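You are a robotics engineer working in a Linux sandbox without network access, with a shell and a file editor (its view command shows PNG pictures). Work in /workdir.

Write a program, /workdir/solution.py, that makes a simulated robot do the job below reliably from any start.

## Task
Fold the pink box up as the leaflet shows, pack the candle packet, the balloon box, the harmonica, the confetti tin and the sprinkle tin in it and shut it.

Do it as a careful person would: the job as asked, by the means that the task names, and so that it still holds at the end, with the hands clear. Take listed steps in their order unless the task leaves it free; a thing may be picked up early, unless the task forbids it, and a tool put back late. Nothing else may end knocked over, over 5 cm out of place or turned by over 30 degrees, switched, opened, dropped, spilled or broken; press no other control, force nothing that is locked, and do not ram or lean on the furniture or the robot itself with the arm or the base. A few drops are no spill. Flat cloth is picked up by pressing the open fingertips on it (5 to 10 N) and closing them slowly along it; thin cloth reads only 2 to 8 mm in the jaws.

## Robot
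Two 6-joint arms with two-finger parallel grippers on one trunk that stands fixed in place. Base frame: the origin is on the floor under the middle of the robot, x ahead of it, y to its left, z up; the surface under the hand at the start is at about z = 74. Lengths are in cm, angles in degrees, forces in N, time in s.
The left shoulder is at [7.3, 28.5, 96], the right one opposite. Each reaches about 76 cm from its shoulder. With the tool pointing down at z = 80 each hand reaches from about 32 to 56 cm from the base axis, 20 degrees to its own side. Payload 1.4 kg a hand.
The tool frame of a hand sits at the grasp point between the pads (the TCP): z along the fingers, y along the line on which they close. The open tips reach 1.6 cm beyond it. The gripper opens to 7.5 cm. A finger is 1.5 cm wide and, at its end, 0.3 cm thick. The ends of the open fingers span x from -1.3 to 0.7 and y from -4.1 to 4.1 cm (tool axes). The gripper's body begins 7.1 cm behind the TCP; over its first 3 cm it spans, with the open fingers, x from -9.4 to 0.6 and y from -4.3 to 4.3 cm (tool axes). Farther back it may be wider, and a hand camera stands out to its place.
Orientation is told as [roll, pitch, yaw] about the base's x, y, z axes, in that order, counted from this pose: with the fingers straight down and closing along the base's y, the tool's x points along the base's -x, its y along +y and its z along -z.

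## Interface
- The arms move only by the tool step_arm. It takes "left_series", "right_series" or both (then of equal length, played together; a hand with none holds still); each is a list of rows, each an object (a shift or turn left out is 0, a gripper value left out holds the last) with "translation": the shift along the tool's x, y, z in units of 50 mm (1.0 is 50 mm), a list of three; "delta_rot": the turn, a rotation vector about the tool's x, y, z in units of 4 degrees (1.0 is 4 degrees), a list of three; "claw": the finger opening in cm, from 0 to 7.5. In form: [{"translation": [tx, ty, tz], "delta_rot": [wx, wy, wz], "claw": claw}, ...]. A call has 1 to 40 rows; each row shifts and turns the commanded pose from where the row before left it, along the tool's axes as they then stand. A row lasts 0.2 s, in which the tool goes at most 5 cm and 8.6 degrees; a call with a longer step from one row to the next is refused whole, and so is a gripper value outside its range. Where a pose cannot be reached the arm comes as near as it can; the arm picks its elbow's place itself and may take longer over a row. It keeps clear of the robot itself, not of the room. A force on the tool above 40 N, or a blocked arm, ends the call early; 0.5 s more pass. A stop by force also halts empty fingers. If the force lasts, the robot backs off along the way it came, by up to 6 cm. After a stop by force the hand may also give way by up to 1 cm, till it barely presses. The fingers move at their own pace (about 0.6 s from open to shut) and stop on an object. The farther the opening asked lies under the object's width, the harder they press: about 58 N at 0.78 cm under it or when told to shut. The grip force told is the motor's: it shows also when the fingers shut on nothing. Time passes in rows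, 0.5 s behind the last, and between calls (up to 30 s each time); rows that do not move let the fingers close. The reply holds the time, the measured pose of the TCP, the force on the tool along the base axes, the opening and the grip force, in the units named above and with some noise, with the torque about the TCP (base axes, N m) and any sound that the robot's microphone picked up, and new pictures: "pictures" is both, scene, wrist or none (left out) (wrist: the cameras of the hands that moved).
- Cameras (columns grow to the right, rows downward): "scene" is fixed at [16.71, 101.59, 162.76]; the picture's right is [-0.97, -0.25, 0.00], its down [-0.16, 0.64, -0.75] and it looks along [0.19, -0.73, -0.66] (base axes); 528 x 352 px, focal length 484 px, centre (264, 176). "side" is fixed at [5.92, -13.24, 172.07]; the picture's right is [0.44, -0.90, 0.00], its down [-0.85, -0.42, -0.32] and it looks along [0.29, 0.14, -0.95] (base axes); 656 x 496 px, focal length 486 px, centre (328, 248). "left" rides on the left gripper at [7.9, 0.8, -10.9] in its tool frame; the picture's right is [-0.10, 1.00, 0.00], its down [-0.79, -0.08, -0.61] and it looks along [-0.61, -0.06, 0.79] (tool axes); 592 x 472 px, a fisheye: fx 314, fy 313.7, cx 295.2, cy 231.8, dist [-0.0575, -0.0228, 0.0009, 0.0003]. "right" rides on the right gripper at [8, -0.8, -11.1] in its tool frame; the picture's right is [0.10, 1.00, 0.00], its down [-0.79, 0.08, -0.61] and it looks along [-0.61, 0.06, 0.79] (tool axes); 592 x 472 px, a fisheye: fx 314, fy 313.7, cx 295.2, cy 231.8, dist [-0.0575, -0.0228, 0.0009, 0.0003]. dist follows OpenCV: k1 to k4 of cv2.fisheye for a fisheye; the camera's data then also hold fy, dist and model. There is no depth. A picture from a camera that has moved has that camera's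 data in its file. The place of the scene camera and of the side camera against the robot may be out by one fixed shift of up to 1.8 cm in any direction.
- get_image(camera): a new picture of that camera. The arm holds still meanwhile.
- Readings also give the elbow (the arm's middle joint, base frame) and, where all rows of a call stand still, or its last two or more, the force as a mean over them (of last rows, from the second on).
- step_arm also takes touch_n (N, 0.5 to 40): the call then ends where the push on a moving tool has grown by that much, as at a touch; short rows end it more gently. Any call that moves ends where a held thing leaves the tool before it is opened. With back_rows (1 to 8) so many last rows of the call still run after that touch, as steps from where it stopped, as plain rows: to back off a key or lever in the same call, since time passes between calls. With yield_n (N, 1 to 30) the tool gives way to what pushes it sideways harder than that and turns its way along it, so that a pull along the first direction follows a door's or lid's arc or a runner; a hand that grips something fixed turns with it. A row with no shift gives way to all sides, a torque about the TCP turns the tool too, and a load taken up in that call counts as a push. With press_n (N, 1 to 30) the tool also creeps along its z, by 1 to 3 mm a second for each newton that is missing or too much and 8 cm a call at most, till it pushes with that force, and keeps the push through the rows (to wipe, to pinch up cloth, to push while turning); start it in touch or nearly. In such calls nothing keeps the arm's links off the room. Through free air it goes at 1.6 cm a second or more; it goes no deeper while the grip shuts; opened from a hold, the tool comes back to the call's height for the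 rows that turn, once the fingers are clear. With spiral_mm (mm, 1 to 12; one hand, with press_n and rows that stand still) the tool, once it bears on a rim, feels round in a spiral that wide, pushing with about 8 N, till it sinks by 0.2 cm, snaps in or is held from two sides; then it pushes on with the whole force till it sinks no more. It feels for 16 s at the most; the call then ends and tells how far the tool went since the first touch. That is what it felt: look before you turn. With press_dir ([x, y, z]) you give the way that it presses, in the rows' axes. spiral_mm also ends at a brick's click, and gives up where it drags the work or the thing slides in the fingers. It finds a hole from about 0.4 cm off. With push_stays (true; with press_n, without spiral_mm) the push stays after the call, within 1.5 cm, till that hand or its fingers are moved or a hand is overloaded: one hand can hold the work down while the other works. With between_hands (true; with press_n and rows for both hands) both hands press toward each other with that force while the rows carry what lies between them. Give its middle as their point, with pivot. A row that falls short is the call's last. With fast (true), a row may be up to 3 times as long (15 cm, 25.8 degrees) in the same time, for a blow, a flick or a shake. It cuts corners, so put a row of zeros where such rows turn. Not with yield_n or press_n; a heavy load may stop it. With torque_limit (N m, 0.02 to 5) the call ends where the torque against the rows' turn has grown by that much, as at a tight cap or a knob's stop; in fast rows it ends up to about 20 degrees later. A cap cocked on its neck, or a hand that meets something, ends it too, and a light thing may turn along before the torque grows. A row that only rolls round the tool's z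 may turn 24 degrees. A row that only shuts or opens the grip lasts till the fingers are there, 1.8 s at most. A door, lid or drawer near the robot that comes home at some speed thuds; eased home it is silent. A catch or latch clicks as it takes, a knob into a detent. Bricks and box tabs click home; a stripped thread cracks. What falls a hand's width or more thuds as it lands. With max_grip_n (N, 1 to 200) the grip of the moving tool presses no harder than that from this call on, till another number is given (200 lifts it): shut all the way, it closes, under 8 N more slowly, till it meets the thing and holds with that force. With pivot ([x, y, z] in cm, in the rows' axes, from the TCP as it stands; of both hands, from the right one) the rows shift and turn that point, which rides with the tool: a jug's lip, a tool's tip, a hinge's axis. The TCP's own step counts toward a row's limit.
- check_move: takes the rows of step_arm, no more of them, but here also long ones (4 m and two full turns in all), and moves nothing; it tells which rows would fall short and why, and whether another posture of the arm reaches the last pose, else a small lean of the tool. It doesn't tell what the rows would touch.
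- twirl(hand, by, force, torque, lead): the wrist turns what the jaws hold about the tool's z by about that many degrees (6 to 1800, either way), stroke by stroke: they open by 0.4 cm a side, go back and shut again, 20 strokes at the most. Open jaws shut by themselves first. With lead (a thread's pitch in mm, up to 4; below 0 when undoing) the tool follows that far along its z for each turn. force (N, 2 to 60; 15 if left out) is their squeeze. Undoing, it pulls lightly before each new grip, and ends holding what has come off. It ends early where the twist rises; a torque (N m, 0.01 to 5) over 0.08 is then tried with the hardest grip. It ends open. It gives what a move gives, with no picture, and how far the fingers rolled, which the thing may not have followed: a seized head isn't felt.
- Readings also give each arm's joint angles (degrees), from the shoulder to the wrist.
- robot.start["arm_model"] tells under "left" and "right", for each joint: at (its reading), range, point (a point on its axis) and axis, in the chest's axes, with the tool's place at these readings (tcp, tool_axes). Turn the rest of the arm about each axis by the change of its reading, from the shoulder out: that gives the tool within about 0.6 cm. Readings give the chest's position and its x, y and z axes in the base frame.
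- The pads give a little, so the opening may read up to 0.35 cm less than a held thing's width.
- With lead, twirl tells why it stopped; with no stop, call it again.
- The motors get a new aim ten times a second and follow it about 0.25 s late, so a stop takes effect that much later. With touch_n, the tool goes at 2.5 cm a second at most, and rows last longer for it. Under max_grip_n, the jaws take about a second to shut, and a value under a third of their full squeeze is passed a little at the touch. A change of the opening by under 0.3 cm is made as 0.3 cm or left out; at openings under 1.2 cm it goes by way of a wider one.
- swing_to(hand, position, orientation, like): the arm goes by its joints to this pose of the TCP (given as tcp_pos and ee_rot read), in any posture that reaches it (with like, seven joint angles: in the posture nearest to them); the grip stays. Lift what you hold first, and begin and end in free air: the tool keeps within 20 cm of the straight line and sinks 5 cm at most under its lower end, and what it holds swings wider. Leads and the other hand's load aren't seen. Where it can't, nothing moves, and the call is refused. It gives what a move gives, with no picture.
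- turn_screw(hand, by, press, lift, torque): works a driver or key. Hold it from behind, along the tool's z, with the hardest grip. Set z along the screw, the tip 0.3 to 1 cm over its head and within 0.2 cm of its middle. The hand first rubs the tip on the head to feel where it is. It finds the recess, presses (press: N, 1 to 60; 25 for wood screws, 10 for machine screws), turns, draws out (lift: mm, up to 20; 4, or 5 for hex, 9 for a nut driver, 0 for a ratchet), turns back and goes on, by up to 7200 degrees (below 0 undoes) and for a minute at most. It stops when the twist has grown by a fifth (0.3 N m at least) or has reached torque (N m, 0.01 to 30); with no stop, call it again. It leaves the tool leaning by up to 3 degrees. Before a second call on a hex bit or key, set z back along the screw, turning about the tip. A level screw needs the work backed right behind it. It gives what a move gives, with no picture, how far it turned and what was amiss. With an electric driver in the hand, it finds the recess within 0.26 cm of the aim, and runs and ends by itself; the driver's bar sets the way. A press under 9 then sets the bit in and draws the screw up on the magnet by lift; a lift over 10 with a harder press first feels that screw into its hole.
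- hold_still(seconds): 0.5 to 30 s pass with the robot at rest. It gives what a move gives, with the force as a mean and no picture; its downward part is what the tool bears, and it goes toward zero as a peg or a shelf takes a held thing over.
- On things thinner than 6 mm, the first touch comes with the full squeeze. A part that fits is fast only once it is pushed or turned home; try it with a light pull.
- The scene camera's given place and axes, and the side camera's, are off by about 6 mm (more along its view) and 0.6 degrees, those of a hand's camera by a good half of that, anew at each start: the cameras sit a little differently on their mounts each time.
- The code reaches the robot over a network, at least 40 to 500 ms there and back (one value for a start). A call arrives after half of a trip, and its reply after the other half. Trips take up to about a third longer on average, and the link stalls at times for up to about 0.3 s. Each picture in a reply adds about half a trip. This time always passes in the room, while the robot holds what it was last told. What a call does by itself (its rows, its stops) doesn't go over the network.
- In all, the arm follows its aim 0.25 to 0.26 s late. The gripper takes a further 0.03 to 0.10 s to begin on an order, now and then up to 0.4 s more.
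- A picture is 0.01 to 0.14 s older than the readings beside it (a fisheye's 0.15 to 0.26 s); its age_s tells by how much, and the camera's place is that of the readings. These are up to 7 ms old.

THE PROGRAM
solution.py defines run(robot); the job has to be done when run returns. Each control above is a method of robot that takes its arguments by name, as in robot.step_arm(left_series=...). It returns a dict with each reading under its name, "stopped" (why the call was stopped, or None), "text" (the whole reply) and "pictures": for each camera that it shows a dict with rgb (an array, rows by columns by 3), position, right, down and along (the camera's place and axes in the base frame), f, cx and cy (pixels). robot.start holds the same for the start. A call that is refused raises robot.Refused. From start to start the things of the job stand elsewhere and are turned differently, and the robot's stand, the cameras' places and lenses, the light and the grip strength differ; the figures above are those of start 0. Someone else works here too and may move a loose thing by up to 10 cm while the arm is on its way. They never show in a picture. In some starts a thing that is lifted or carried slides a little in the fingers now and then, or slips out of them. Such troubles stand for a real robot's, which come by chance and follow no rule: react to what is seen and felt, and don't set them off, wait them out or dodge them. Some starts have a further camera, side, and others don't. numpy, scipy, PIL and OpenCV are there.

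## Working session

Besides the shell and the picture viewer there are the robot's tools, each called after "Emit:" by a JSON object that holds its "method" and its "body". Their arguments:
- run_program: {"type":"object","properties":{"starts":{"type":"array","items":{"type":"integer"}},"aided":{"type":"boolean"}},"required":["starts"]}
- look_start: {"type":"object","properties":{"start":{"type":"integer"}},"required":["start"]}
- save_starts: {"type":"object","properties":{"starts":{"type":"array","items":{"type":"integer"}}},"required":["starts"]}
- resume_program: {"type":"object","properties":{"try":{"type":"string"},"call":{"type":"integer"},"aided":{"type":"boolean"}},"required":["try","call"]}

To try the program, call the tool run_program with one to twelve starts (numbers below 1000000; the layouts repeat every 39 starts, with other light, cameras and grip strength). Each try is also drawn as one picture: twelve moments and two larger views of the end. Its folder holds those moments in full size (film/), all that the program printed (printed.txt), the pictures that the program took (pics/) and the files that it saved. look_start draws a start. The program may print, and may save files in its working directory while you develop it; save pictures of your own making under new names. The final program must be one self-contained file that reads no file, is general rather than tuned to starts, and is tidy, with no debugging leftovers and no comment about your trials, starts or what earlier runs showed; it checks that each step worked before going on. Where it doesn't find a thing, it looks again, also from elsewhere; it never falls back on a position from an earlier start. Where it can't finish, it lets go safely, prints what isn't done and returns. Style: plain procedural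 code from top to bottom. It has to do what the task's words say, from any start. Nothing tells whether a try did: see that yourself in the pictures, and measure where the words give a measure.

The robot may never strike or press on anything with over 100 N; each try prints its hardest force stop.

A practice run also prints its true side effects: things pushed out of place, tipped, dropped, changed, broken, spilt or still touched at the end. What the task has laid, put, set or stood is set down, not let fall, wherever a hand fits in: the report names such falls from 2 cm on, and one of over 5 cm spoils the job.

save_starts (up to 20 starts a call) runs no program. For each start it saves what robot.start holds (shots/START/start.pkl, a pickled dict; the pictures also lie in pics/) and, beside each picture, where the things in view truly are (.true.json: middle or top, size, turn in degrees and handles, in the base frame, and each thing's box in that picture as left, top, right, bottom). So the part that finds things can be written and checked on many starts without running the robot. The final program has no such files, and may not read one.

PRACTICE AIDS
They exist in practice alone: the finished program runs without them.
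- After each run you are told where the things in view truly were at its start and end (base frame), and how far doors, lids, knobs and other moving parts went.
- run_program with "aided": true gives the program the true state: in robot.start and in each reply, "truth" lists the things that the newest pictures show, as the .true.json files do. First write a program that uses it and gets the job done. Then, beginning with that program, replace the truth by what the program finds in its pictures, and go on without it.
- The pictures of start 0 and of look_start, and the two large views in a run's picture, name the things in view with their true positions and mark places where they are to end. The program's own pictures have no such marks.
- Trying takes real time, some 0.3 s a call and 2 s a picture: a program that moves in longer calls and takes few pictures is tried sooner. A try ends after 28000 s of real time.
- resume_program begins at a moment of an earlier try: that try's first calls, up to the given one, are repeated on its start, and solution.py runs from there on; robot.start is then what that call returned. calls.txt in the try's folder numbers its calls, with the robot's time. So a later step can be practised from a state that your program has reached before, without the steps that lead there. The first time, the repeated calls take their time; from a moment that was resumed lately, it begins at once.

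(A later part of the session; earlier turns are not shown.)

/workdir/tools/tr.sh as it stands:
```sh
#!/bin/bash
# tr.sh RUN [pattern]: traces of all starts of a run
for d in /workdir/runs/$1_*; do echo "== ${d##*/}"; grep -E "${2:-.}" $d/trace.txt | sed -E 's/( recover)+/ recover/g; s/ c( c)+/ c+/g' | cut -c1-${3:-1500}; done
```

```bash
cd /workdir; tools/tr.sh 123 . 1300
```

```text
== 123_start39
PREPARE 0: c+ scan_table 
CLEAR_WAY 45: 
RAISE_SIDES 46: [48 @39,12/-15] [50 sL=2 @39,12/-16] prise(sideL) [59 sL=11] stroke(sideL) >51 [62 sL=19 @39,12/-15] stroke(sideL) >80 [65 sL=35 q106/77] stroke(sideL) >110 [68 sL=55 q104/69] carry(sideL) [73 sL=55 @40,26/-1] [75 @40,27/-1] [77 sR=2] prise(sideR) [85 sR=9] stroke(sideR) >47 [88 sR=17] stroke(sideR) >59 [91 sR=24 @40,27/-2] stroke(sideR) >87 [94 sR=38 @38,27/-3] stroke(sideR) >111 [97 sR=54 @37,27/-4] 
FOLD_FRONT_EARS 98: carry(sideL) [100 @37,27/-3] [103 sL=55 @40,27/-0] sweep_ear(L) [109 feL=61 @40,27/0] sweep_ear(R) <STOP 113 stopped in row 16 (left hand): the force on the tool passed its limit > { folding a front ear: stopped in row 16 (left hand): the force on the tool passed its limit } recover sweep_ear(R) [120 feR=0(55) @40,28/3] [124 feR=58 @40,28/2] 
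CREASE_HOOD 124: [128 top=0] prise(hood) [134 top=8] stroke(hood) >63 [137 top=18] stroke(hood) >76 [140 top=27] stroke(hood) >87 [143 top=38(35) @40,29/2] stroke(hood) >108 [146 top=51(47)] 
CLOSE_FRONT 147: carry(sideL) [152 sL=55 @41,14/2] c+ anchor [174 fr=-0 @41,14/1] raise_front [177 @41,14/2] swing(right) >90 stand_near_side stand_far_side [199 sL=76] [206 sR=76] roll_hood swing(left) >225 >225 squeeze_front catch_tabs [234 again] press_home <click, click> 
CREASE_LID 250: [252 @40,14/2] [254 flap=1] prise(flap) [263 flap=12] stroke(flap) >52 [266 flap=20] stroke(flap) >104 [269 flap=50] stroke(flap) >106 [272 flap=67] [274 @41,14/1] [276 wR=1] prise(wingR) [283 wR=11 @41,14/2] stroke(wingR) >50 [286 wR=17] stroke(wingR) >59 [289 wR=21] stroke(wingR) >114 [292 wR=51 @40,14/5] stroke(wingR) >160 [295 wR=92] carry(sideL) [300 sL=91 @42,14/1] [304 wL=0] prise(wingL) [313 wL=9] stroke(wingL) >47 [316 wL=17] stroke(wingL) >59 [319 wL=22] stroke(wingL) >114 [322 wL=51 @42,14/-0] stroke(wingL) >161 [325 wL=85(92) q126/64] stroke(wingL) >161 [328 wL=90(97) q120/66] 
RAISE_BACK 329: carry(sideL) [334 sL=91 @40,12/0] hold_side [337 @40,12/-0 q250/136] tuck_ear(R) [342 @40,12/0] [349 beR=93 @40,12/-0] tuck_ear(L) [356 beL=92] lift_lid [365 back=11 @40,12/0] stand_lid push_lid [370 back=43] free_side 
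PLACE_BOX 371: carry(sideL) [377 sL=91 @40,3/11] 
PACK_ALL 378: [381 @40,2/11] () move_thing(candle packet) (spr0.1 can0.4 bal0.3) (can0.2 con0.4) move_thing(balloon box) (con1.3 spr0.4 bal0.5) (bal0.1) move_thing(harmonica) (har0.5 con0.8) (con0.6 har0.2 bal0.3) move_thing(confetti tin) (con0.4) (con0.4 har0.2 can0.2 bal0.4) move_thing(sprinkle tin) (spr0.5) (spr0.8 har0.1) [448 @40,2/10] (har0.2 can0.2 con0.2) 
SHUT 448: lid_is_shut [451 @40,2/11] [452 back=45 lid=-2(6)] shut_lid hold_side [454 @40,3/10] push_lid free_side hook_front [468 q181/137 again] lid_is_shut [497 @41,2/9] 
== 123_start40
PREPARE 0: c+ scan_table 
CLEAR_WAY 45: move_thing(candle packet) (can0.1) (har1.0 bal1.1 can0.4) move_thing(sprinkle tin) (har0.5 bal0.1 spr0.1) (con0.6 can1.0 spr0.4) 
RAISE_SIDES 69: [71 @54,20/21] [73 sL=1] prise(sideL) [80 sL=11] stroke(sideL) >50 [83 sL=19] stroke(sideL) >62 [86 sL=28] stroke(sideL) >74 [89 sL=34] carry(sideL) [94 sL=33 @45,26/-1] [99 sL=33] stroke(sideL) >104 [102 sL=50] stroke(sideL) >110 [105 sL=55] carry(sideL) [110 sL=55 @41,27/0] [112 @41,27/-0] [114 sR=1] prise(sideR) [121 sR=10] stroke(sideR) >49 [124 sR=18 @40,27/-1] stroke(sideR) >60 [127 sR=24 @40,28/-1] stroke(sideR) >87 [130 sR=39 @38,28/-3] stroke(sideR) >111 [133 sR=54 @37,28/-4] 
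FOLD_FRONT_EARS 134: carry(sideL) [139 sL=55 @39,27/-0] sweep_ear(L) <STOP 143 stopped in row 16 (left hand): the held thing left the tool; the comma> [146 feL=59 @39,28/-0] sweep_ear(R) [148 @39,28/0] [152 feR=60 @39,28/-0] 
CREASE_HOOD 152: [156 top=-0] prise(hood) [165 top=6 @39,27/-0] stroke(hood) >60 [168 top=16 @39,28/-0] stroke(hood) >73 [171 top=26] stroke(hood) >85 [174 top=35 @39,29/-0] stroke(hood) >102 [177 top=48] 
CLOSE_FRONT 178: carry(sideL) [183 sL=55 @41,14/1] c+ anchor [205 fr=-0] raise_front swing(right) >96 stand_near_side stand_far_side [231 sL=77] [238 sR=77] roll_hood swing(left) >219 >219 squeeze_front <STOP 258 stopped in row 7 (right hand): the held thing left the tool; the comma> catch_tabs [262 @41,14/2] <click, click> press_home 
CREASE_LID 281: [285 flap=1] prise(flap) [291 flap=10] stroke(flap) >48 [294 flap=16] stroke(flap) >58 [297 flap=23] stroke(flap) >105 [300 flap=50] stroke(flap) >106 [303 flap=57] [305 q189/128] [307 wR=3] prise(wingR) [313 wR=12] stroke(wingR) >52 [316 wR=19] stroke(wingR) >107 [319 wR=37 @39,14/7] stroke(wingR) >161 [323 wR=91] carry(sideL) [325 @39,14/8] [328 sL=90 @42,14/1] [332 wL=-0] prise(wingL) [340 wL=10] stroke(wingL) >48 [343 wL=16] stroke(wingL) >58 [346 wL=22] stroke(wingL) >114 [349 wL=53] stroke(wingL) >161 [352 wL=68] stroke(wingL) >160 [355 wL=94] 
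RAISE_BACK 356: carry(sideL) [361 sL=89 @41,13/1] hold_side tuck_ear(R) [371 @41,12/1] [378 beR=93] tuck_ear(L) [380 @40,13/1] [386 beL=93 @40,12/1] lift_lid [388 @40,13/1] [394 back=10] stand_lid push_lid [396 @40,12/1] [399 back=43] free_side 
PLACE_BOX 400: carry(sideL) [403 @40,13/1] [406 sL=90 @40,3/11] 
PACK_ALL 407: (bal0.1) move_thing(candle packet) (har1.3 bal1.1 can0.8) (bal0.1) move_thing(balloon box) (har0.6 con0.3 bal0.4) (bal0.1) move_thing(harmonica) (har0.5 con0.2) (har0.2 bal0.2) move_thing(confetti tin) (har1.2 con0.5 spr0.6) (har0.1 bal0.4 can0.2 con0.4) move_thing(sprinkle tin) (spr0.7) (har0.2 spr1.1) (har0.1 con0.4 bal0.2) 
SHUT 465: lid_is_shut [469 back=45 lid=-2(7)] shut_lid hold_side push_lid [481 lid=-2(7) @40,3/10 again] free_side hook_front [487 @40,3/11 q162/84] lid_is_shut [520 @41,3/10] 
== 123_start49
PREPARE 0: c+ scan_table 
CLEAR_WAY 45: move_thing(balloon box) (bal0.4) (bal0.6) move_thing(harmonica) (har0.5 spr0.7) { clearing the table: the harmonica is not between the fingers } recover move_thing(harmonica) (har0.5 spr0.6) (har0.5) (bal1.0) move_thing(confetti tin) (con0.2) (con0.1) move_thing(sprinkle tin) (spr0.5) (bal0.6 can0.8 spr0.3) move_thing(candle packet) (har1.2 can0.3 spr0.4) (bal1.0 har0.5 can0.2 con1.3) 
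RAISE_SIDES 112: [114 @41,28/-36] [116 sL=2] prise(sideL) [124 sL=10] stroke(sideL) >48 [127 sL=17] stroke(sideL) >59 [130 sL=24] stroke(sideL) >87 [133 sL=36 @42,28/-36] stroke(sideL) >111 [136 sL=53] stroke(sideL) >111 [139 sL=58] carry(sideL) [144 sL=58 @40,27/-0] [146 @40,28/-0] [148 sR=1] prise(sideR) [155 sR=9 @39,28/-1] stroke(sideR) >46 [158 sR=18] stroke(sideR) >60 [161 sR=22 @39,28/-2] stroke(sideR) >84 [164 sR=26 @36,28/-4] carry(sideL) [169 sL=58 @39,27/0] [171 @39,27/-0] [173 sR=26] stroke(sideR) >90 [176 sR=35 @37,28/-2] stroke(sideR) >108 [179 sR=54 @36,28/-3] 
FOLD_FRONT_EARS 180: carry(sideL) [182 @35,28/-3] [185 sL=58 @40,27/0] sweep_ear(L) [191 feL=61] sweep_ear(R) [197 feR=58] 
CREASE_HOOD 197: [201 top=0] prise(hood) [207 top=5] stroke(hood) >59 [210 top=17] stroke(hood) >75 [213 top=24] stroke(hood) >81 [216 top=32 @40,28/0] stroke(hood) >95 [219 top=44 @41,28/1] stroke(hood) >115 [222 top=58 @41,28/0] 
CLOSE_FRONT 223: carry(sideL) [225 @40,28/0] <STOP 226 stopped in row 11 (left hand): the force on the tool passed its limit > { moving the box: stopped in row 11 (left hand): the force on the tool passed its limit at 4 } recover carry(sideL) [233 @41,28/0] [236 sL=58 @41,14/1] c+ anchor [258 fr=1 @41,14/2] raise_front swing(right) <STOP 268 stopped in row 5 (right hand): the arm was blocked (hand on something > >106 stand_near_side [279 fr=87(18) top=57(81) feL=107(60) feR=105(58) @41,15/2] stand_far_side [286 fr=84(18) top=56(81) sL=62(58) feL=94(60) feR=105(58) q170/95] [293 fr=83(12) top=55(86) feL=94(60) sR=55 feR=93(57) q184/107] roll_hood swing(left) >232 >232 squeeze_front catch_tabs [LOST 33 21 ] { locking the front wall: the box does not look as it should } recover [323 fr=89(17) top=72(56) in=106(2) sL=89(58) feL=90(60) sR=89(49) feR=90(57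) @44,14/1 e5.9 q103/111 again] regrip_front [328 fr=89(17) top=72(56) in=106(2) feL=90(60) sR=89(49) feR=90(57) @42,15/1 e4.9 q66/65 again] catch_tabs [LOST 34 35 ] { locking the front wall: the box does not look as it should } recover [349 fr=52(16) top=38(56) in=56(1) sL=67(58) feL=75(60) sR=67(49) feR=75(57) @42,17/2 e3.3 q129/152 again] anchor [351 fr=1(16) top=37(56) in=55(1) sL=67(58) feL=75(60) sR=69(49) feR=75(57) @42,20/2 q1
FAILED locking the front wall ['close_front', 'insist'] recover 
== 123_start52
PREPARE 0: c+ scan_table 
CLEAR_WAY 43: move_thing(confetti tin) (con0.1 spr0.4 bal0.2) (can0.8 con0.3 spr1.0) move_thing(balloon box) (can0.6 spr0.1 bal0.4) (con0.7 bal0.3) move_thing(candle packet) (can0.2 con0.1 bal0.3) (can0.4 bal0.4) move_thing(harmonica) (can0.2 con0.2 spr0.9 har0.3) (con0.8 spr1.4 bal0.5) 
RAISE_SIDES 89: [91 @35,23/31] [93 sL=4(0)] prise(sideL) [99 sL=10] stroke(sideL) >49 [102 sL=18] stroke(sideL) >60 [105 sL=25 @35,23/30] stroke(sideL) >89 [108 sL=43] stroke(sideL) >110 [111 sL=54] carry(sideL) [116 sL=54 @39,27/1] [118 @40,27/1] [120 sR=1] prise(sideR) [126 sR=9 @39,27/0] stroke(sideR) >47 [129 sR=16] stroke(sideR) >58 [132 sR=22 @38,27/-0] stroke(sideR) >84 [135 sR=34 @37,28/-2] stroke(sideR) >106 [138 sR=49 @35,28/-3] carry(sideL) [143 sL=54 @39,27/-0] [145 @40,27/-0] [147 sR=49] stroke(sideR) >111 [150 sR=61 @39,27/-0] 
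FOLD_FRONT_EARS 151: sweep_ear(L) [157 feL=62] sweep_ear(R) <STOP 161 stopped in row 16 (left hand): the held thing left the tool; the comma> [164 feR=56 @39,28/1] 
CREASE_HOOD 164: [166 @39,27/1] [168 top=0] prise(hood) [177 top=7] stroke(hood) >61 [180 top=17] stroke(hood) >75 [183 top=27 @39,28/1] stroke(hood) >87 [186 top=39(35)] stroke(hood) >111 [189 top=54(50)] 
CLOSE_FRONT 190: carry(sideL) [195 sL=55 @41,14/1] c+ anchor [217 fr=1] raise_front swing(right) >91 stand_near_side stand_far_side [242 sL=77] [249 sR=84 @42,14/1] roll_hood swing(left) >218 >218 squeeze_front <STOP 266 stopped in row 5 (right hand): the held thing left the tool; the comma> <STOP 267 stopped in row 1 (right hand): the held thing left the tool; the comma> catch_tabs [273 @41,14/2] <click, click> press_home [286 @41,14/1] 
CREASE_LID 290: [294 flap=1] prise(flap) [301 flap=10] stroke(flap) >48 [304 flap=15] stroke(flap) >57 [307 flap=22] stroke(flap) >104 [310 flap=49] stroke(flap) >107 [313 flap=67 @41,14/2] [315 @41,14/1 q196/120] [317 wR=1] prise(wingR) [325 wR=10 @41,14/2] stroke(wingR) >49 [328 wR=16] stroke(wingR) >58 [331 wR=22 @41,14/3] stroke(wingR) >115 [334 wR=45 @39,13/7] stroke(wingR) >161 [337 wR=91 @39,13/8] carry(sideL) [339 @39,13/7] [342 sL=91 @42,14/1] [346 wL=1] prise(wingL) [354 wL=11] stroke(wingL) >50 [357 wL=16] stroke(wingL) >58 [360 wL=21 @42,14/0] stroke(wingL) >114 [363 wL=48 @42,14/-1] stroke(wingL) >161 [366 wL=83(91)] stroke(wingL) >161 [369 wL=98 q143/73] 
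RAISE_BACK 370: carry(sideL) [375 sL=89 @41,12/1] hold_side [378 @41,12/0 q237/152] tuck_ear(R) [390 beR=93 @41,12/1] tuck_ear(L) [392 @41,12/0] [398 beL=93] lift_lid [400 @40,12/1] [406 back=10] stand_lid push_lid [411 back=43] free_side 
PLACE_BOX 412: carry(sideL) [415 @41,12/1] [418 sL=90 @40,3/10] 
PACK_ALL 419: (spr0.3) move_thing(candle packet) (can0.6 bal0.8) { packing the candle packet: the candle packet is not between the fingers } recover move_thing(candle packet) (bal0.7) scan_table (con0.3 spr0.7) (can0.7 con1.1 spr1.6 har1.1) (can0.6 har1.3) (can0.3 con0.3 spr0.5) move_thing(balloon box) (con1.0 har0.8 bal0.9) (can0.3 con0.4 bal0.2) move_thing(harmonica) (spr2.1 har1.0) (can0.5 con0.4 har0.4 bal0.3) move_thing(confetti tin) (con0.6 spr1.2) (can0.2 con0.1 har0.1 bal0.4) move_thing(sprinkle tin) (spr0.7) (can0.5 spr0.9 har0.1 bal0.9) (can0.1 con0.1 har0.2) 
SHUT 494: lid_is_shut [498 back=46 lid=-4] shut_lid hold_side push_lid [510 lid=-4(5) @41,3/10 again] free_side hook_front [516 @40,3/11 q139/91] lid_is_shut [547 @41,2/11] 
== 123_start62
PREPARE 0: c+ scan_table 
CLEAR_WAY 45: 
RAISE_SIDES 46: [48 @33,10/-7] [50 sR=1] prise(sideR) [56 sR=10] stroke(sideR) >49 [59 sR=17] stroke(sideR) >59 [62 sR=22] stroke(sideR) <STOP 64 stopped in row 2 (left hand): the force on the tool passed its limit a> { folding the sideR: stopped in row 2 (left hand): the force on the tool passed its limit at } recover [73 sR=23] stroke(sideR) >86 [76 sR=37 @31,11/-8] stroke(sideR) >111 [79 sR=55 @31,11/-9] carry(sideR) [84 sR=55 @39,24/-0] [88 sL=3] prise(sideL) [94 sL=11] stroke(sideL) >51 [97 sL=19] stroke(sideL) >80 [100 sL=34 @39,24/0] stroke(sideL) >106 [103 sL=46 @40,24/1] stroke(sideL) >111 [106 sL=57] 
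FOLD_FRONT_EARS 107: carry(sideL) [112 sL=58 @41,27/-0] sweep_ear(L) <STOP 116 stopped in row 16 (left hand): the held thing left the tool; the comma> [119 feL=60 @41,28/-1] sweep_ear(R) [125 feR=57 @41,28/0] 
CREASE_HOOD 125: [129 top=1] prise(hood) [138 top=6] stroke(hood) >60 [141 top=15 @41,29/0] stroke(hood) >72 [144 top=24 @41,29/1] stroke(hood) >81 [147 top=32 @41,30/1] stroke(hood) >96 [150 top=43] stroke(hood) >115 [153 top=59] 
CLOSE_FRONT 154: carry(sideL) [159 sL=58 @41,14/2] c+ anchor [181 fr=1] raise_front [184 @41,14/1] swing(right) <STOP 188 stopped in row 5 (right hand): the arm was blocked (hand on something > >104 stand_near_side [199 fr=87(13) top=57(42) feL=107(59) feR=105(56) @41,15/2] stand_far_side [206 fr=87(13) top=57(42) sL=62(57) feL=94(59) feR=105(56) @41,15/1 q147/97] [213 fr=82(9) top=55(43) feL=94(58) sR=56 feR=93(55) @41,15/2 q166/101] roll_hood swing(left) >231 >231 squeeze_front catch_tabs [LOST 24 18 ] { locking the front wall: the box does not look as it should } recover [244 fr=52(12) in=56(-0) sL=67(57) feL=75(58) sR=67(49) feR=75(55) @42,15/2 e1.2 q172/146 again] anchor [246 fr=-13(12) sL=67(57) feL=75(58) sR=67(49) feR=75(55) @41,15/2 q174/89] raise_front [251 fr=-14(12) in=55(-0) sL=67(57) sR=65(49) @41,14/2 e1.2 q169/99 again] swing(right) >75 stand_near_side [280 fr=87(15) top=38(82) in=55(-1) feL=105(59) feR=105(56) @41,15/2] stand_far_side [284 fr=87(15) top=38(81) in=55(-1) sL=62(57) feL=94(59) feR=105(56) @41,15/1] [291 fr=87(15) top=38(81) in=55(-0) feL=94(59) sR=56 feR=93(56) q170/92] roll_hood swing(left) >236 >236 squeeze_front catch_tabs [LOST 31 27 ] { locking the front wall: the box does not look as it should } recover [323 fr=89(15) top=72(56) in=106(1) sL=8
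FAILED locking the front wall ['close_front', 'insist'] recover 
== 123_start66
PREPARE 0: c+ scan_table 
CLEAR_WAY 50: move_thing(harmonica) (con0.6 har0.5 spr0.7 can0.6) (con0.8 har0.6) 
RAISE_SIDES 61: [63 @52,8/-30 e0.6] [65 sL=2 e0.6] prise(sideL) [73 sL=10 e0.6] stroke(sideL) >48 [76 sL=16 e0.6] stroke(sideL) >58 [79 sL=23 e0.6] stroke(sideL) >68 [82 sL=30 @53,8/-31 e0.6] carry(sideL) [85 e0.6] [88 sL=30 @45,28/-1 e1.1] [91 e0.9] [93 sL=30 e0.9] stroke(sideL) >97 [96 sL=35 @46,28/0 e1.0] stroke(sideL) >109 [99 sL=38 @48,28/1 e0.9] stroke(sideL) >111 [102 sL=52 e0.9] stroke(sideL) >110 [105 sL=53 e0.8] carry(sideL) [107 e0.8] [110 sL=53 @40,27/2 e1.1] [112 @41,27/2 e0.6] [114 sR=3 e0.6] prise(sideR) [121 sR=10 @40,27/1 e0.7] stroke(sideR) >48 [124 sR=15 @39,27/1 e0.7] stroke(sideR) >57 [127 sR=19 @38,27/0 e0.8] stroke(sideR) >80 [130 sR=30 @35,28/-2 e0.9] carry(sideL) [132 e1.3] [135 sL=54 @39,27/1 e1.1] [137 e0.7] [139 sR=30 e0.7] stroke(sideR) >97 [142 sR=43 @37,27/-0 e0.7] stroke(sideR) >111 [145 sR=58 @36,27/-1 e0.8] 
FOLD_FRONT_EARS 146: carry(sideL) [148 e1.2] [151 sL=54 @40,27/1 e1.1] sweep_ear(L) [153 e0.9] [157 feL=50 @38,29/16 e0.8] sweep_ear(L) [159 e0.9] [163 feL=62 e0.8] carry(sideL) [165 @38,30/16 e1.1] [168 sL=54 @41,27/2 e1.1] sweep_ear(R) [174 feR=59 @41,27/3 e0.6] 
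CREASE_HOOD 174: [176 e0.6] [178 top=1 e0.6] prise(hood) [187 top=5 @41,26/2] stroke(hood) >59 [190 top=13 @41,27/2 e0.6] stroke(hood) >69 [193 top=20 @41,28/2 e0.6] stroke(hood) >75 [196 top=25] stroke(hood) >83 [199 top=33 @41,29/2 e0.6] stroke(hood) >98 [202 top=44 e0.6] stroke(hood) >115 [205 top=55 e0.6] 
CLOSE_FRONT 206: carry(sideL) [208 @41,30/2 e1.2] [211 sL=54 @41,15/2 e1.0] c+ anchor [233 fr=1 @42,14/2] raise_front [236 @41,14/2] swing(right) <STOP 243 stopped in row 5 (right hand): the arm was blocked (hand on something > >98 stand_near_side [256 fr=87(16) top=54(82) feL=105(61) feR=105(59) @41,15/2 q123/76 again] stand_far_side [263 fr=86(16) top=54(82) sL=60(53) feL=94(61) feR=105(59)] [270 fr=85(10) top=53(86) feL=94(61) sR=61 feR=93(58) q170/103] roll_hood swing(left) >232 >232 squeeze_front catch_tabs [289 fr=89(49) top=72(44) in=106(-5) sL=89(53) feL=90(61) sR=89(54) feR=90(61) @44,14/-2 e5.2 q36/20 again] { locking the front wall: row 1 (row 1: the arm would meet the other arm; short by 2.2 cm an } recover [315 fr=89(17) top=72(53) in=106(2) sL=89(52) feL=90(61) sR=89(54) feR=90(59) @43,16/3 e5.4 q102/88 again] regrip_front [322 fr=89(17) top=72(53) in=106(2) feL=90(61) feR=90(59) @43,16/2 e5.3 q66/81 again] catch_tabs [LOST 31 31 ] { locking the front wall: the box does not look as it should } recover [341 fr=89(18) top=72(53) in=106(0) sL=89(52) feL=90(61) sR=89(54) feR=90(58) @44,16/3 e5.4 q104/118 again] regrip_front [348 fr=89(18) top=72(53) in=106(0) feL=90(61) feR=90(58) @43,16/1 e5.2 q91/91 again] catch_tabs [LOST 30 29 ] { locking the front wall: the box doe
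FAILED locking the front wall ['close_front', 'insist'] recover 
```

```bash
cd /workdir && cat src/2_model.py && sed -n 1,420p src/4_fold.py
```

```text
# ---------------------------------------------------------------- the box

THICK = .26
WALL = 3.92


def mirrored(half):
    return half + [(-x, y) for x, y in half[::-1]]


# Each panel of the flat blank: the panel it hangs on, a point and the direction of its crease, its outline.
PANELS = {
    'base': (None, (0, 0), (1, 0), mirrored([(9.65, -6.65), (9.65, 6.65)])),
    'front': ('base', (0, -6.65), (-1, 0), mirrored([(9.75, -6.65), (9.75, -10.57)])),
    'top': ('front', (0, -10.57), (-1, 0), mirrored([(9.35, -10.57), (9.35, -11.24)])),
    'inner': ('top', (0, -11.24), (-1, 0),
              mirrored([(9.34, -11.24), (9.06, -14.92), (7.05, -14.92), (6.85, -15.23), (3.76, -15.23), (3.56, -14.92)])),
    'back': ('base', (0, 6.65), (1, 0), mirrored([(9.59, 6.65), (9.59, 10.57)])),
    'lid': ('back', (0, 10.57), (1, 0), mirrored([(9.2, 10.57), (9.2, 22.89)])),
    'flap': ('lid', (0, 22.89), (1, 0), mirrored([(8.6, 22.89), (7.46, 25.88)]))}
for sx, end in ((-1, 'L'), (1, 'R')):
    for name, parent, point, axis, outline in (
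            ('side', 'base', (sx * 9.65, 0), (0, -sx), [(9.65, -6.33), (13.52, -6.33), (13.52, 6.33), (9.65, 6.33)]),
            ('front ear', 'side' + end, (sx * 11.6, -6.33), (-1, 0),
             [(9.95, -6.33), (9.95, -11.33), (12.35, -11.33), (13.33, -9.36), (13.33, -6.33)]),
            ('back ear', 'side' + end, (sx * 11.6, 6.33), (1, 0), [(9.92, 6.33), (13.33, 6.33), (13.33, 8.94), (12.33, 10.94), (9.92, 10.94)]),
            ('wing', 'lid', (sx * 9.22, 17.5), (0, -sx), [(9.2, 11.05), (10.3, 11.6), (11.42, 12.94), (12.22, 14.6), (12.22, 21.), (9.2, 22.17)])):
        PANELS[name + end] = (parent, point, axis, [(sx * x, y) for x, y in outline])


LOCKED = {'front': 89, 'top': 90, 'inner': 89, 'sideL': 89, 'sideR': 89, 'front earL': 90, 'front earR': 90}


def angle(name):
    """How far a crease is folded; the hood is the wall top and the inner wall taken as one panel."""
    if name == 'hood':
        _, y, z = polar(.67, angle('top')) + polar(3.71, angle('top') + angle('inner'))
        return atan(z, y)
    return world['angles'].get(name, 0.)


def folded(angles):
    """For each panel the pose that takes it from the flat blank to its place, in the box's frame."""
    poses = {'base': np.eye(4)}
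    for name, (parent, point, axis, _) in list(PANELS.items())[1:]:
        pivot = (*point, THICK / 2)
        poses[name] = poses[parent] @ at(turn(np.array([*axis, 0]) * angles.get(name, 0.)), pivot, pivot)
    return poses


def crease(name, along=0.):
    """Frame of a crease: x along it, y out along the unfolded panel, z toward the inside."""
    parent, point, axis, _ = PANELS['top' if name == 'hood' else name]
    axes = np.c_[[*axis, 0.], [-axis[1], axis[0], 0], [0, 0, 1]]
    return world['box'] @ folded(world['angles'])[parent] @ frame(axes, [*point, THICK / 2]) @ frame(p=[along, 0, 0])


def polar(radius, degrees, off=0.):
    """A point of a crease's cross-section; off is its distance from the outer face of a panel at that angle."""
    return np.array([0, radius * cos(degrees) + off * sin(degrees), radius * sin(degrees) - off * cos(degrees)])


def outline_points(outline, spacing):
    """Points round an outline, anticlockwise, its corners among them."""
    corners = np.array(outline)
    if cv2.contourArea(corners.astype(np.float32), oriented=True) < 0:
        corners = corners[::-1]
    return np.concatenate([np.linspace(a, b, max(1, int(np.linalg.norm(b - a) / spacing)), endpoint=False)
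                           for a, b in zip(corners, np.roll(corners, -1, 0))])


def at_height(points, z):
    return np.c_[points, np.full(len(points), z)]


def panel_at(points):
    """The number of the panel at points of the flat blank, or -1."""
    cells = np.clip(20 * points[:, :2] + 600.5, 0, 1199).astype(int)
    return PLAN[cells[:, 1], cells[:, 0]]


def placed(poses, points, owner):
    """Points of the flat blank, each taken along with its panel."""
    return np.einsum('nij,n...j->n...i', poses[owner, :3], np.insert(points, 3, 1, -1))


def make_strips():
    """The narrow faces all round the panels, and the two slots, cut into short strips: corners, normal and panel of each."""
    strips = []
    for k, (_, _, _, outline) in enumerate(PANELS.values()):
        rim = outline_points(outline, .45)
        for a, b in zip(rim, np.roll(rim, -1, 0)):
            normal = np.array([b[1] - a[1], a[0] - b[0], 0]) / np.linalg.norm(b - a)
            strips.append(([(*a, 0), (*b, 0), (*b, THICK), (*a, THICK)], normal, k))
    for sx in (-1, 1):
        quads = [[(x, -5.75), (x + .365, -5.75), (x + .365, -6.2), (x, -6.2)] for x in np.linspace(3.5, 7.15, 10, endpoint=False)]
        for quad in quads + [np.roll(quads[k], 1, 0) for k in (0, 0, -1, -1)]:
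            strips.append((at_height(np.array(quad) * [sx, 1], THICK), (0, 0, 1), 0))
    return map(np.array, zip(*strips))


PLAN = np.full((1200, 1200), -1, np.int16)
for number, panel in enumerate(PANELS.values()):
    cv2.fillPoly(PLAN, [np.round(20 * np.array(panel[3]) + 600).astype(np.int32)], number)
STRIPS, FACING, OWNER = make_strips()
TUCKED = (FACING[:, 2] > 0) | np.isin(OWNER, [k for k, name in enumerate(PANELS) if name.startswith('front ear')])
CUT = (panel_at(STRIPS.mean(1) + .08 * FACING) < 0) | (FACING[:, 2] > 0)


def card_points(box=None):
    """Points all over the box as it now stands."""
    points = []
    for name, T in folded(world['angles']).items():
        rim = outline_points(PANELS[name][3], 1.2)
        shares = (1, .66, .33) if name == 'lid' else (1,)
        points += [put(T, at_height(rim.mean(0) + s * (rim - rim.mean(0)), THICK)) for s in shares]
    return put(world['box'] if box is None else box, np.concatenate(points))


# ---------------------------------------------------------------- folding with one hand

WIDTH = {'sideL': 3.9, 'sideR': 3.9, 'wingL': 2.88, 'wingR': 2.88, 'flap': 3., 'hood': 4.38}


def tip(flip, y=0.):
    return np.array([-.2, y * flip, 1.6])


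def jaws(K, rise, place, flip, y=0., lean=0.):
    """Pose with the jaws across the crease K and a fingertip at a place of its cross-section.

    The hand stands at the angle rise over the unfolded panel and leans along the crease by lean;
    y picks the fingertip: half the opening, negative for the inner one.
    """
    return K @ at(rx(rise - 90) @ ry(lean) @ rz(90 - 90 * flip) @ DOWN, place, tip(flip, y))


def corner(lean):
    """How much deeper than its middle the lower corner of a leaning fingertip lies."""
    return .85 * sin(abs(lean))


def come(hand, pose, claw, *panels, height=6., or_else=()):
    """Hovers over pose(), which follows the box, looks, and comes down to it."""
    for _ in range(3):
        first = pose()
        hover(hand, first, claw, height)
        look(hand, *panels, or_else=or_else)
        if gap(first, pose())[0] < 2:
            break
    go(hand, shift(pose(), [0, 0, 1]))
    go(hand, pose(), step=.6)


def pin(K, flip, rise, claw, depth, z=.07, force=0., pull=0., step=.9, rows=1, grip=True, **options):
    """Queues a pose of the left hand in which its inner fingertip presses the card at a depth behind the crease."""
    go('left', jaws(K, rise, [0, -depth, z], flip, -claw / 2), push=K[:3, :3] @ [0, -pull, -force], point=tip(flip, -claw / 2),
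       claw=claw if grip else None, step=step, rows=rows, **options)


def pin_force(name):
    """How hard to pin the card; near the shoulder the joints' friction adds much to the force that is read."""
    return np.interp(np.linalg.norm((crease(name)[:3, 3] - shoulder('left'))[:2]), (20, 34), (21, 26))


def prise(name, flip, grip, level):
    """Gets a flat panel's edge off the table: the jaws squeeze it toward the crease and roll."""
    K, claw = crease(name), WIDTH[name] + 2.1
    force, pull = (31, 4) if name == 'flap' else (pin_force(name), 2)
    pin(K, flip, level, claw, 1.3, z=1)
    settle('left')
    pin(K, flip, level, claw, 1.3, step=.5)
    pin(K, flip, level, claw, 1.3, force=force, step=.5, rows=6)
    send()
    pin(K, flip, level, claw - .9, 1., force=force, pull=pull, step=2, grip=False)
    go('left', push=None, claw=0)
    send(rest=4, max_grip_n=grip)
    rise = 122 if name == 'hood' else 114
    while rise > 100 and ease('left', jaws(K, rise, [0, -1, 0], flip, -claw / 2)) < 0:
        rise -= 2
    pin(K, flip, rise, opening('left'), 1., force=force, pull=pull, step=.4, rows=8, grip=False)
    arm['left']['claw'] = opening('left')
    pin(K, flip, rise, claw, 1., z=1.5, step=1)
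    pin(K, flip, 90, 7.5, 2.4, z=2.5, step=2)
    send()
    go('left', rows=1)
    send(max_grip_n=200, rest=0)


def stroke(name, flip, peak):
    """Bends a raised panel further: the inner fingertip pins the card while the outer pad carries the edge round.

    The pad keeps the same spot on the edge all the way, since it would jam in sliding. Returns the angle aimed at.
    """
    K, width, start = crease(name), WIDTH[name], angle(name)
    steep = start > 55 and peak > 115
    over = .9 if steep else width * sin(start)
    lead = .25 if 18 < start and not steep else 0
    depth = 5.2 if steep else min(6.8 - width * cos(start), 3.5 if width < 3.5 else 3.)
    force = pin_force(name)

    def touch(a):
        c = over - lead * min(1, (a - start) / 50)
        _, y, z = polar(width, a) + [0, depth - .3, -.27]
        rise = 90 + atan(z, y) - np.degrees(np.arcsin(min(c / np.hypot(y, z), 1)))
        if a < rise:
            return rise, np.sqrt(max(y * y + z * z - c * c, 0)) - .15
        _, y, z = polar(width - c, a) + [0, depth - .3, 0]
        return 90 + atan(z, y), np.hypot(y, z) - .15

    top = start
    while top < (peak if start > 18 or name == 'hood' else start + min(42, 28 + start)):
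        rise, claw = touch(top + 1)
        if rise > 125 or ease('left', jaws(K, rise, [0, -depth, 0], flip, -claw / 2)) < 0:
            break
        top += 1
    wide = min(7.5, width * cos(start) + depth + .7 + steep)
    pin(K, flip, 88, wide, depth, z=1.5, step=2)
    pin(K, flip, 88, wide, depth, step=.5)
    pin(K, flip, 88, wide, depth, force=force, step=.5, rows=6)
    send()
    if steep:
        pin(K, flip, touch(start)[0], wide, depth, force=force)
    else:
        pin(K, flip, 88, depth - .45 + width * cos(start), depth, force=force, pull=3, step=.5, rows=2)
    for a in np.linspace(start, top, max(3, int((top - start) / 15)) + 1)[1:]:
        load = np.interp(a, (90, 135), (force, 17)) if peak > 115 else force
        pin(K, flip, *touch(a), depth, force=load, pull=np.interp(a, (100, 160), (5 if 'wing' in name else 4, 0)),
            most_sag=15.5 if 'wing' in name else 12.5)
    if top > 150:
        claw = touch(180)[1]
        for rise, z in ((90, .2), (87, .1), (86.5, .05)):
            go('left', jaws(K, rise, [0, -depth, z], flip, -claw / 2), push=[0, 0, -20], point=tip(flip), claw=claw, step=.9, rows=2)
    for a in np.arange(top, 95, -22)[1:]:
        pin(K, flip, *touch(a), depth, force=load)
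    pin(K, flip, touch(min(top, 110))[0], 7.5, depth, force=load, rows=4)
    pin(K, flip, 90, 7.5, depth, z=1.5, step=1)
    pin(K, flip, 90, 7.5, depth, z=2.5, step=2)
    send()
    return top


def bending_ease(name, flip):
    upright, *tilted = (ease('left', jaws(crease(name), rise, [0, y, z], flip)) for rise, y, z in ((88, 1.4, 2.5), (106, -1, 0), (120, -1, 0)))
    return min(upright, tilted[0]) + max(tilted[1], 0) / 5


def best_flip(name):
    return max((1, -1), key=lambda flip: bending_ease(name, flip))


def bend(name, peak, goal, place=None):
    """Bends a panel of the flat blank up, stroke by stroke, till it rests at the angle goal; the box is kept near place."""
    if place:
        bring(*place)
    flip, grips = best_flip(name), cycle({'flap': (24, 28, 20), 'hood': (19, 23, 16)}.get(name, (17, 21, 14)))
    levels = cycle((86.5, 86.5, 83, 89.5))
    peaks = cycle(peak + np.array([2, 5, 8, 11]) if name == 'flap' else [peak])

    def ready():
        return jaws(crease(name), 90, [0, -2.4, 2.5], flip, -3.75)

    def done():
        if gap(arm['left']['aim'], ready())[0] > 3.5:
            come('left', ready, 7.5, height=4)
            send()
        look('left', name)
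        return angle(name) >= goal

    def action():
        if place and np.linalg.norm(world['box'][:2, 3] - place) > 3:
            bring(*place)
        elif angle(name) < 4:
            prise(name, flip, next(grips), next(levels))
        else:
            stroke(name, flip, next(peaks) if angle(name) > 33 else min(peak, 114))

    insist(f'folding the {name}', done, action, tries=24)
    lift_off('left', 5)


def carry(name, box):
    """Slides the box to another place, holding it by a raised side."""
    rise = min(90, angle(name) + 33)
    claw = min(5.6, 3.9 * sin(max(rise - angle(name), 0)) + 2.6)
    deep = .7 + claw * cos(rise) / sin(rise) / 1.5

    def grip(flip, off=0., out=deep, K=None):
        return jaws(crease(name) if K is None else K, rise, polar(out, rise, off), flip)

    there = box @ inv(world['box']) @ crease(name)
    flip, _ = choose('left', lambda flip, _: [grip(flip), grip(flip, K=there)], (0,))
    come('left', lambda: grip(flip, claw / 2 - .9, 4.5), claw, height=3)
    go('left', grip(flip, claw / 2 - .9), step=1.2)
    go('left', grip(flip, .3), claw=1.6, step=.4)
    go('left', grip(flip), claw=0)
    wait('left', 2)
    send()
    if not .03 < opening('left') < 1:
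        raise Trouble('the side is not between the fingers')
    world['box'] = box
    go('left', grip(flip), push=[0, 0, -1], step=2, rows=3)
    wait('left', 2)
    go('left', grip(flip, claw / 2 - .9, deep + .2), claw=claw, step=1, rows=3)
    go('left', above('left', grip(flip, claw / 2 - .9, 5), 2.5))
    send()
    look('left', name)


def bring(x, y, yaw=0, within=2.):
    """Puts the box at a place unless it is there already; taking hold of a low side shoves it, which is allowed for."""
    box, name = frame(rz(yaw), [x, y, TABLE]), 'sideL' if angle('sideL') > 25 else 'sideR'
    miss = -crease(name)[:3, 1] * np.interp(angle(name), (30, 55), (2.3, 0))

    def action():
        aim = shift(box, -miss)
        carry(name, aim)
        miss[:] = np.clip(world['box'] - aim, -2.5, 2.5)[:3, 3]

    insist('moving the box', lambda: gap(box, world['box'])[0] < within and gap(box, world['box'])[1] < 3 * within, action)


def sweep_ear(end):
    """Swings a front ear in: one fingertip pins the floor near its corner and the other goes round it."""
    sx, name = (-1 if end == 'L' else 1), 'front ear' + end

    def pose(heading, claw, flip, z=0.):
        out = np.array([sx * cos(heading), -sin(heading), 0])
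        K = world['box'] @ frame(np.c_[np.cross(out, [0, 0, 1]), out, [0, 0, 1]], [sx * 7.45, -4.33, .2 + z])
        return jaws(K, 94, [0, 0, 0], flip, -claw / 2)

    flip, _ = choose('left', lambda flip, _: [pose(heading, 4, flip) for heading in (38, 100)], (0,))
    come('left', lambda: pose(38, 7.5, flip), 7.5)
    go('left', push=[0, 0, -25], point=tip(flip, -3.75), step=.5, rows=3)
    send()
    for heading, claw in ((48, 6.), (65, 5.), (85, 3.5), (100, 2.), (100, .8)):
        go('left', pose(heading, claw, flip), push=[0, 0, -25], point=tip(flip, -claw / 2), claw=claw, step=.5)
    send()
    go('left', pose(100, 6, flip), push=[0, 0, -25], point=tip(flip, -3), claw=6, step=.9, rows=3)
    go('left', pose(100, 6, flip, 1), step=1)
    go('left', pose(100, 6, flip, 7))
    send()
    look('left', name)


# ---------------------------------------------------------------- the front wall, with both hands

SPRUNG = {'front': 52, 'top': 38, 'inner': 56, 'sideL': 67, 'sideR': 67, 'front earL': 75, 'front earR': 75}
FRONT_FLIP, FRONT_LEAN = -1, 30


def swing(hand, K, pose, point, goal, force, skew, stride=18):
    """Pushes a panel round its crease; pose(a) puts the finger on it at angle a, and the push grows while the panel lags."""
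    def spoke(T):
        return put(inv(K) @ T, point)[1:]

    grid = np.arange(goal - 160, goal + 40, 5.)
    table = np.degrees(np.unwrap([np.arctan2(*spoke(pose(a))[::-1]) for a in grid]))

    def reached():
        return float(np.interp((atan(*spoke(where(hand))[::-1]) - table[20] + 180) % 360 - 180 + table[20], table, grid))

    now, push = reached(), force / 2
    for k in range(18):
        aim = min(goal, now + (stride if k else stride / 2))
        direction = polar(-push * np.tan(np.radians(skew(now))), np.interp((now + aim) / 2, grid, table), -push)
        go(hand, pose(aim), push=K[:3, :3] @ direction, point=point, step=.6, rows=4)
        send(may_stall=True)
        now = reached()
        if now > goal - 4:
            break
        lag = 1.5 * np.radians(aim - now) * np.hypot(*spoke(where(hand)))
        push = float(np.clip(push + (0 if k else force / 2) + np.clip(lag, -.7, 1.3), 0, 14))
    return now


def anchor():
    """The left hand pins the back of the floor."""
    def pose(flip, lean):
        return jaws(world['box'] @ frame(rz(180), [0, 4.5, THICK]), 118, [0, 0, .15], flip, 0, lean)

    way = choose('left', lambda flip, lean: [pose(flip, lean)], (20, 30))
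    come('left', lambda: pose(*way), 0, 'front')
    go('left', push=[0, 0, -22], step=.5, rows=3)
    send()


def front_jaws(rise, y, z, claw, side=1):
    """Pose of the right hand with its outer (side 1) or inner fingertip at a place before the front crease."""
    return jaws(crease('front'), rise, np.r_[0, y, z] + polar(corner(FRONT_LEAN), rise), FRONT_FLIP, side * claw / 2, FRONT_LEAN)


def front_step(rise, y, z, pull=0., lift=0., claw=7.5, side=1, **options):
    go('right', front_jaws(rise, y, z, claw, side), push=crease('front')[:3, :3] @ [0, -pull, lift],
       point=tip(FRONT_FLIP, side * claw / 2), claw=claw, step=.6, **options)


def raise_front():
    """The right hand's outer finger lifts the front wall, then holds it upright while the inner one pins the floor."""
    come('right', lambda: front_jaws(58, 7.4, 1., 7.5), 7.5)
    if angle('front') < 35:
        front_step(58, 5.6, .25)
        settle('right')
        front_step(58, 4.3, .15)
        front_step(58, 4.3, .15, pull=5)
        send()
        swing('right', crease('front'), lambda a: front_jaws(58 + a / 4, *polar(4.2, a)[1:], 7.5), tip(FRONT_FLIP, 3.75),
              82, 4.5, lambda a: 45 + a / 6)
        for a in (55, 28):
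            front_step(58 + a / 4, *polar(4.3, a + 2)[1:])
    extra = np.zeros(6)
    for rise, y, z, pull, lift, claw in ((66, 4.2, .7, 0, 0, 7.5), (70, 2.3, .7, 0, 0, 7.5), (82, 1.9, 1.1, 3, 1.5, 7.5),
                                         (90, 1., 1.3, 5, 1, 6.4), (91, .05, 1., 6, 0, 5.4), (91, .05, .3, 6, 0, 5.4)):
        front_step(rise, y, z, pull, lift, claw, more=extra)
        send()
        extra = extra + .6 * lack('right')
    front_step(91, -5.35, .13, 6, -17, 5.4, -1, more=extra, rows=4)
    front_step(91, -5.35, .13, 0, -17, 5.4, -1, rows=2)
    send()
    world['angles'].update({'front': 87, 'sideL': 53, 'sideR': 54, 'front earL': 105, 'front earR': 105})


def stand_near_side():
    """Stands the near side upright, so that its ear snaps under the wall top."""
    def pose(y, z=2.):
        return jaws(crease('sideL', 3.5), 90, [0, y, z], 1, 0, 45)

    come('left', lambda: pose(1.8), 4.6)
    settle('left')
    go('left', pose(-1.9), claw=3.6, step=.4, push=crease('sideL')[:3, :3] @ [0, -2, 0])
    wait('left', 2)
    go('left', pose(.6, 2.5), claw=4, step=.6)
    go('left', pose(1., 7))
    send()
    world['angles'].update({'sideL': 77, 'front earL': 94})


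def stand_far_side():
    """Stands the far side upright likewise, with one fingertip on the floor."""
    def pose(claw, z=.13):
        return jaws(crease('sideR', -2.5), 92, [0, -4.2, z + corner(30)], -1, -claw / 2, -30)

    def press(claw, pull=0., **options):
        go('left', pose(claw), push=crease('sideR')[:3, :3] @ [0, -pull, -22], point=tip(-1, -claw / 2), claw=claw, **options)

    come('left', lambda: pose(7.5, 1), 7.5, 'sideL')
    settle('left')
    go('left', pose(7.5), step=.5)
    press(7.5, step=.5, rows=4)
    press(4.3, 3, step=.4)
    send()
    press(7.5, 3, step=.8, rows=3)
    lift_off('left')
    world['angles'].update({'sideR': 79, 'front earR': 93})
    look('left', 'sideR')


def roll_hood():
    """The left fingertip rolls the inner wall over the ears, till the right hand's inner finger can take it."""
    K = crease('front') @ frame(p=[-5.8, -.15, 4.1])

    def pose(a, rise=None, by=(0, 0, 0)):
        place = polar(np.interp(a, (130, 170), (3.3, 2.9)), a) + by
        return jaws(K, rise or np.interp(a, (130, 180, 265), (152, 148, 144)), place, -1, 0, -3) @ frame(rz(12))

    go('left', pose(110, 152, [0, -5, 4]), claw=0, joint=True)
    go('left', pose(118, 152, [0, 0, 1.3]), step=1.5)
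    settle('left')
    go('left', pose(125, 152), step=.5)
    send()
    return swing('left', K, pose, tip(-1), 222, 5, lambda a: max(10, 165 - a), stride=16)


def squeeze_front():
    """The right hand takes the inner wall over from the left one and closes it on the front wall."""
    go('left', push=None, more=-.45 * arm['left']['sag'], rows=3)
    send()
    for claw in (5.4, 3.2):
        front_step(90, .1, .7, claw=claw, rows=4)
        send()
    go('left', step=1, rows=2)
    go('left', shift(arm['left']['aim'], [0, 0, 4]))
    send()
    pinch_front()


def pinch_front():
    for claw in (2.4, 1.7, 1.2, .9):
        front_step(90, .1, .7, claw=claw, rows=2)
    send()
    go('right', claw=0)
    wait('right', 3)
    send(max_grip_n=45)
    world['angles'].update({**LOCKED, 'top': 72, 'inner': 106})


def regrip_front():
    """Takes hold of a front wall that stands doubled, with its tabs beside their slots."""
    aside('left')
    come('right', lambda: front_jaws(90, 1., .9, 3.6), 3.6)
    front_step(90, .1, .7, claw=3.2, rows=3)
    pinch_front()
    hover('left', ridge_finger(1.5), 0, height=4)


def ridge_finger(z):
    return jaws(crease('front', -6), 150, [0, -.35, WALL + .55 + z], -1, 0, -3)


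def catch_tabs():
    """The left fingertip bears on the wall top while the right hand eases its grip, so that the tabs drop into their slots."""
    go('left', ridge_finger(1.5))
    look('left')
    go('left', ridge_finger(1))
    settle('left')
    go('left', ridge_finger(0), step=.3)
    go('left', push=[0, 0, -13], rows=6)
    send(may_stall=True)
    go('right', push=[0, 0, -20], rows=5)
    for grip in (45, 24, 14, 9, 6):
        go('right', push=None, claw=0, rows=2)
        send(max_grip_n=grip)
    go('right', rows=3)
    go('right', claw=1.7, step=1, rows=3)
    go('right', claw=7.5, step=1, rows=5)
    wait('right', 2)
    send(max_grip_n=200)
    lift_off('right', 7)
    send()
    go('left', step=1, rows=2)
    aside('right')
    lift_off('left', 4)


def press_home():
    """Presses the top of the front wall till the tabs click into their slots."""
    def pose(flip, z=0.):
```

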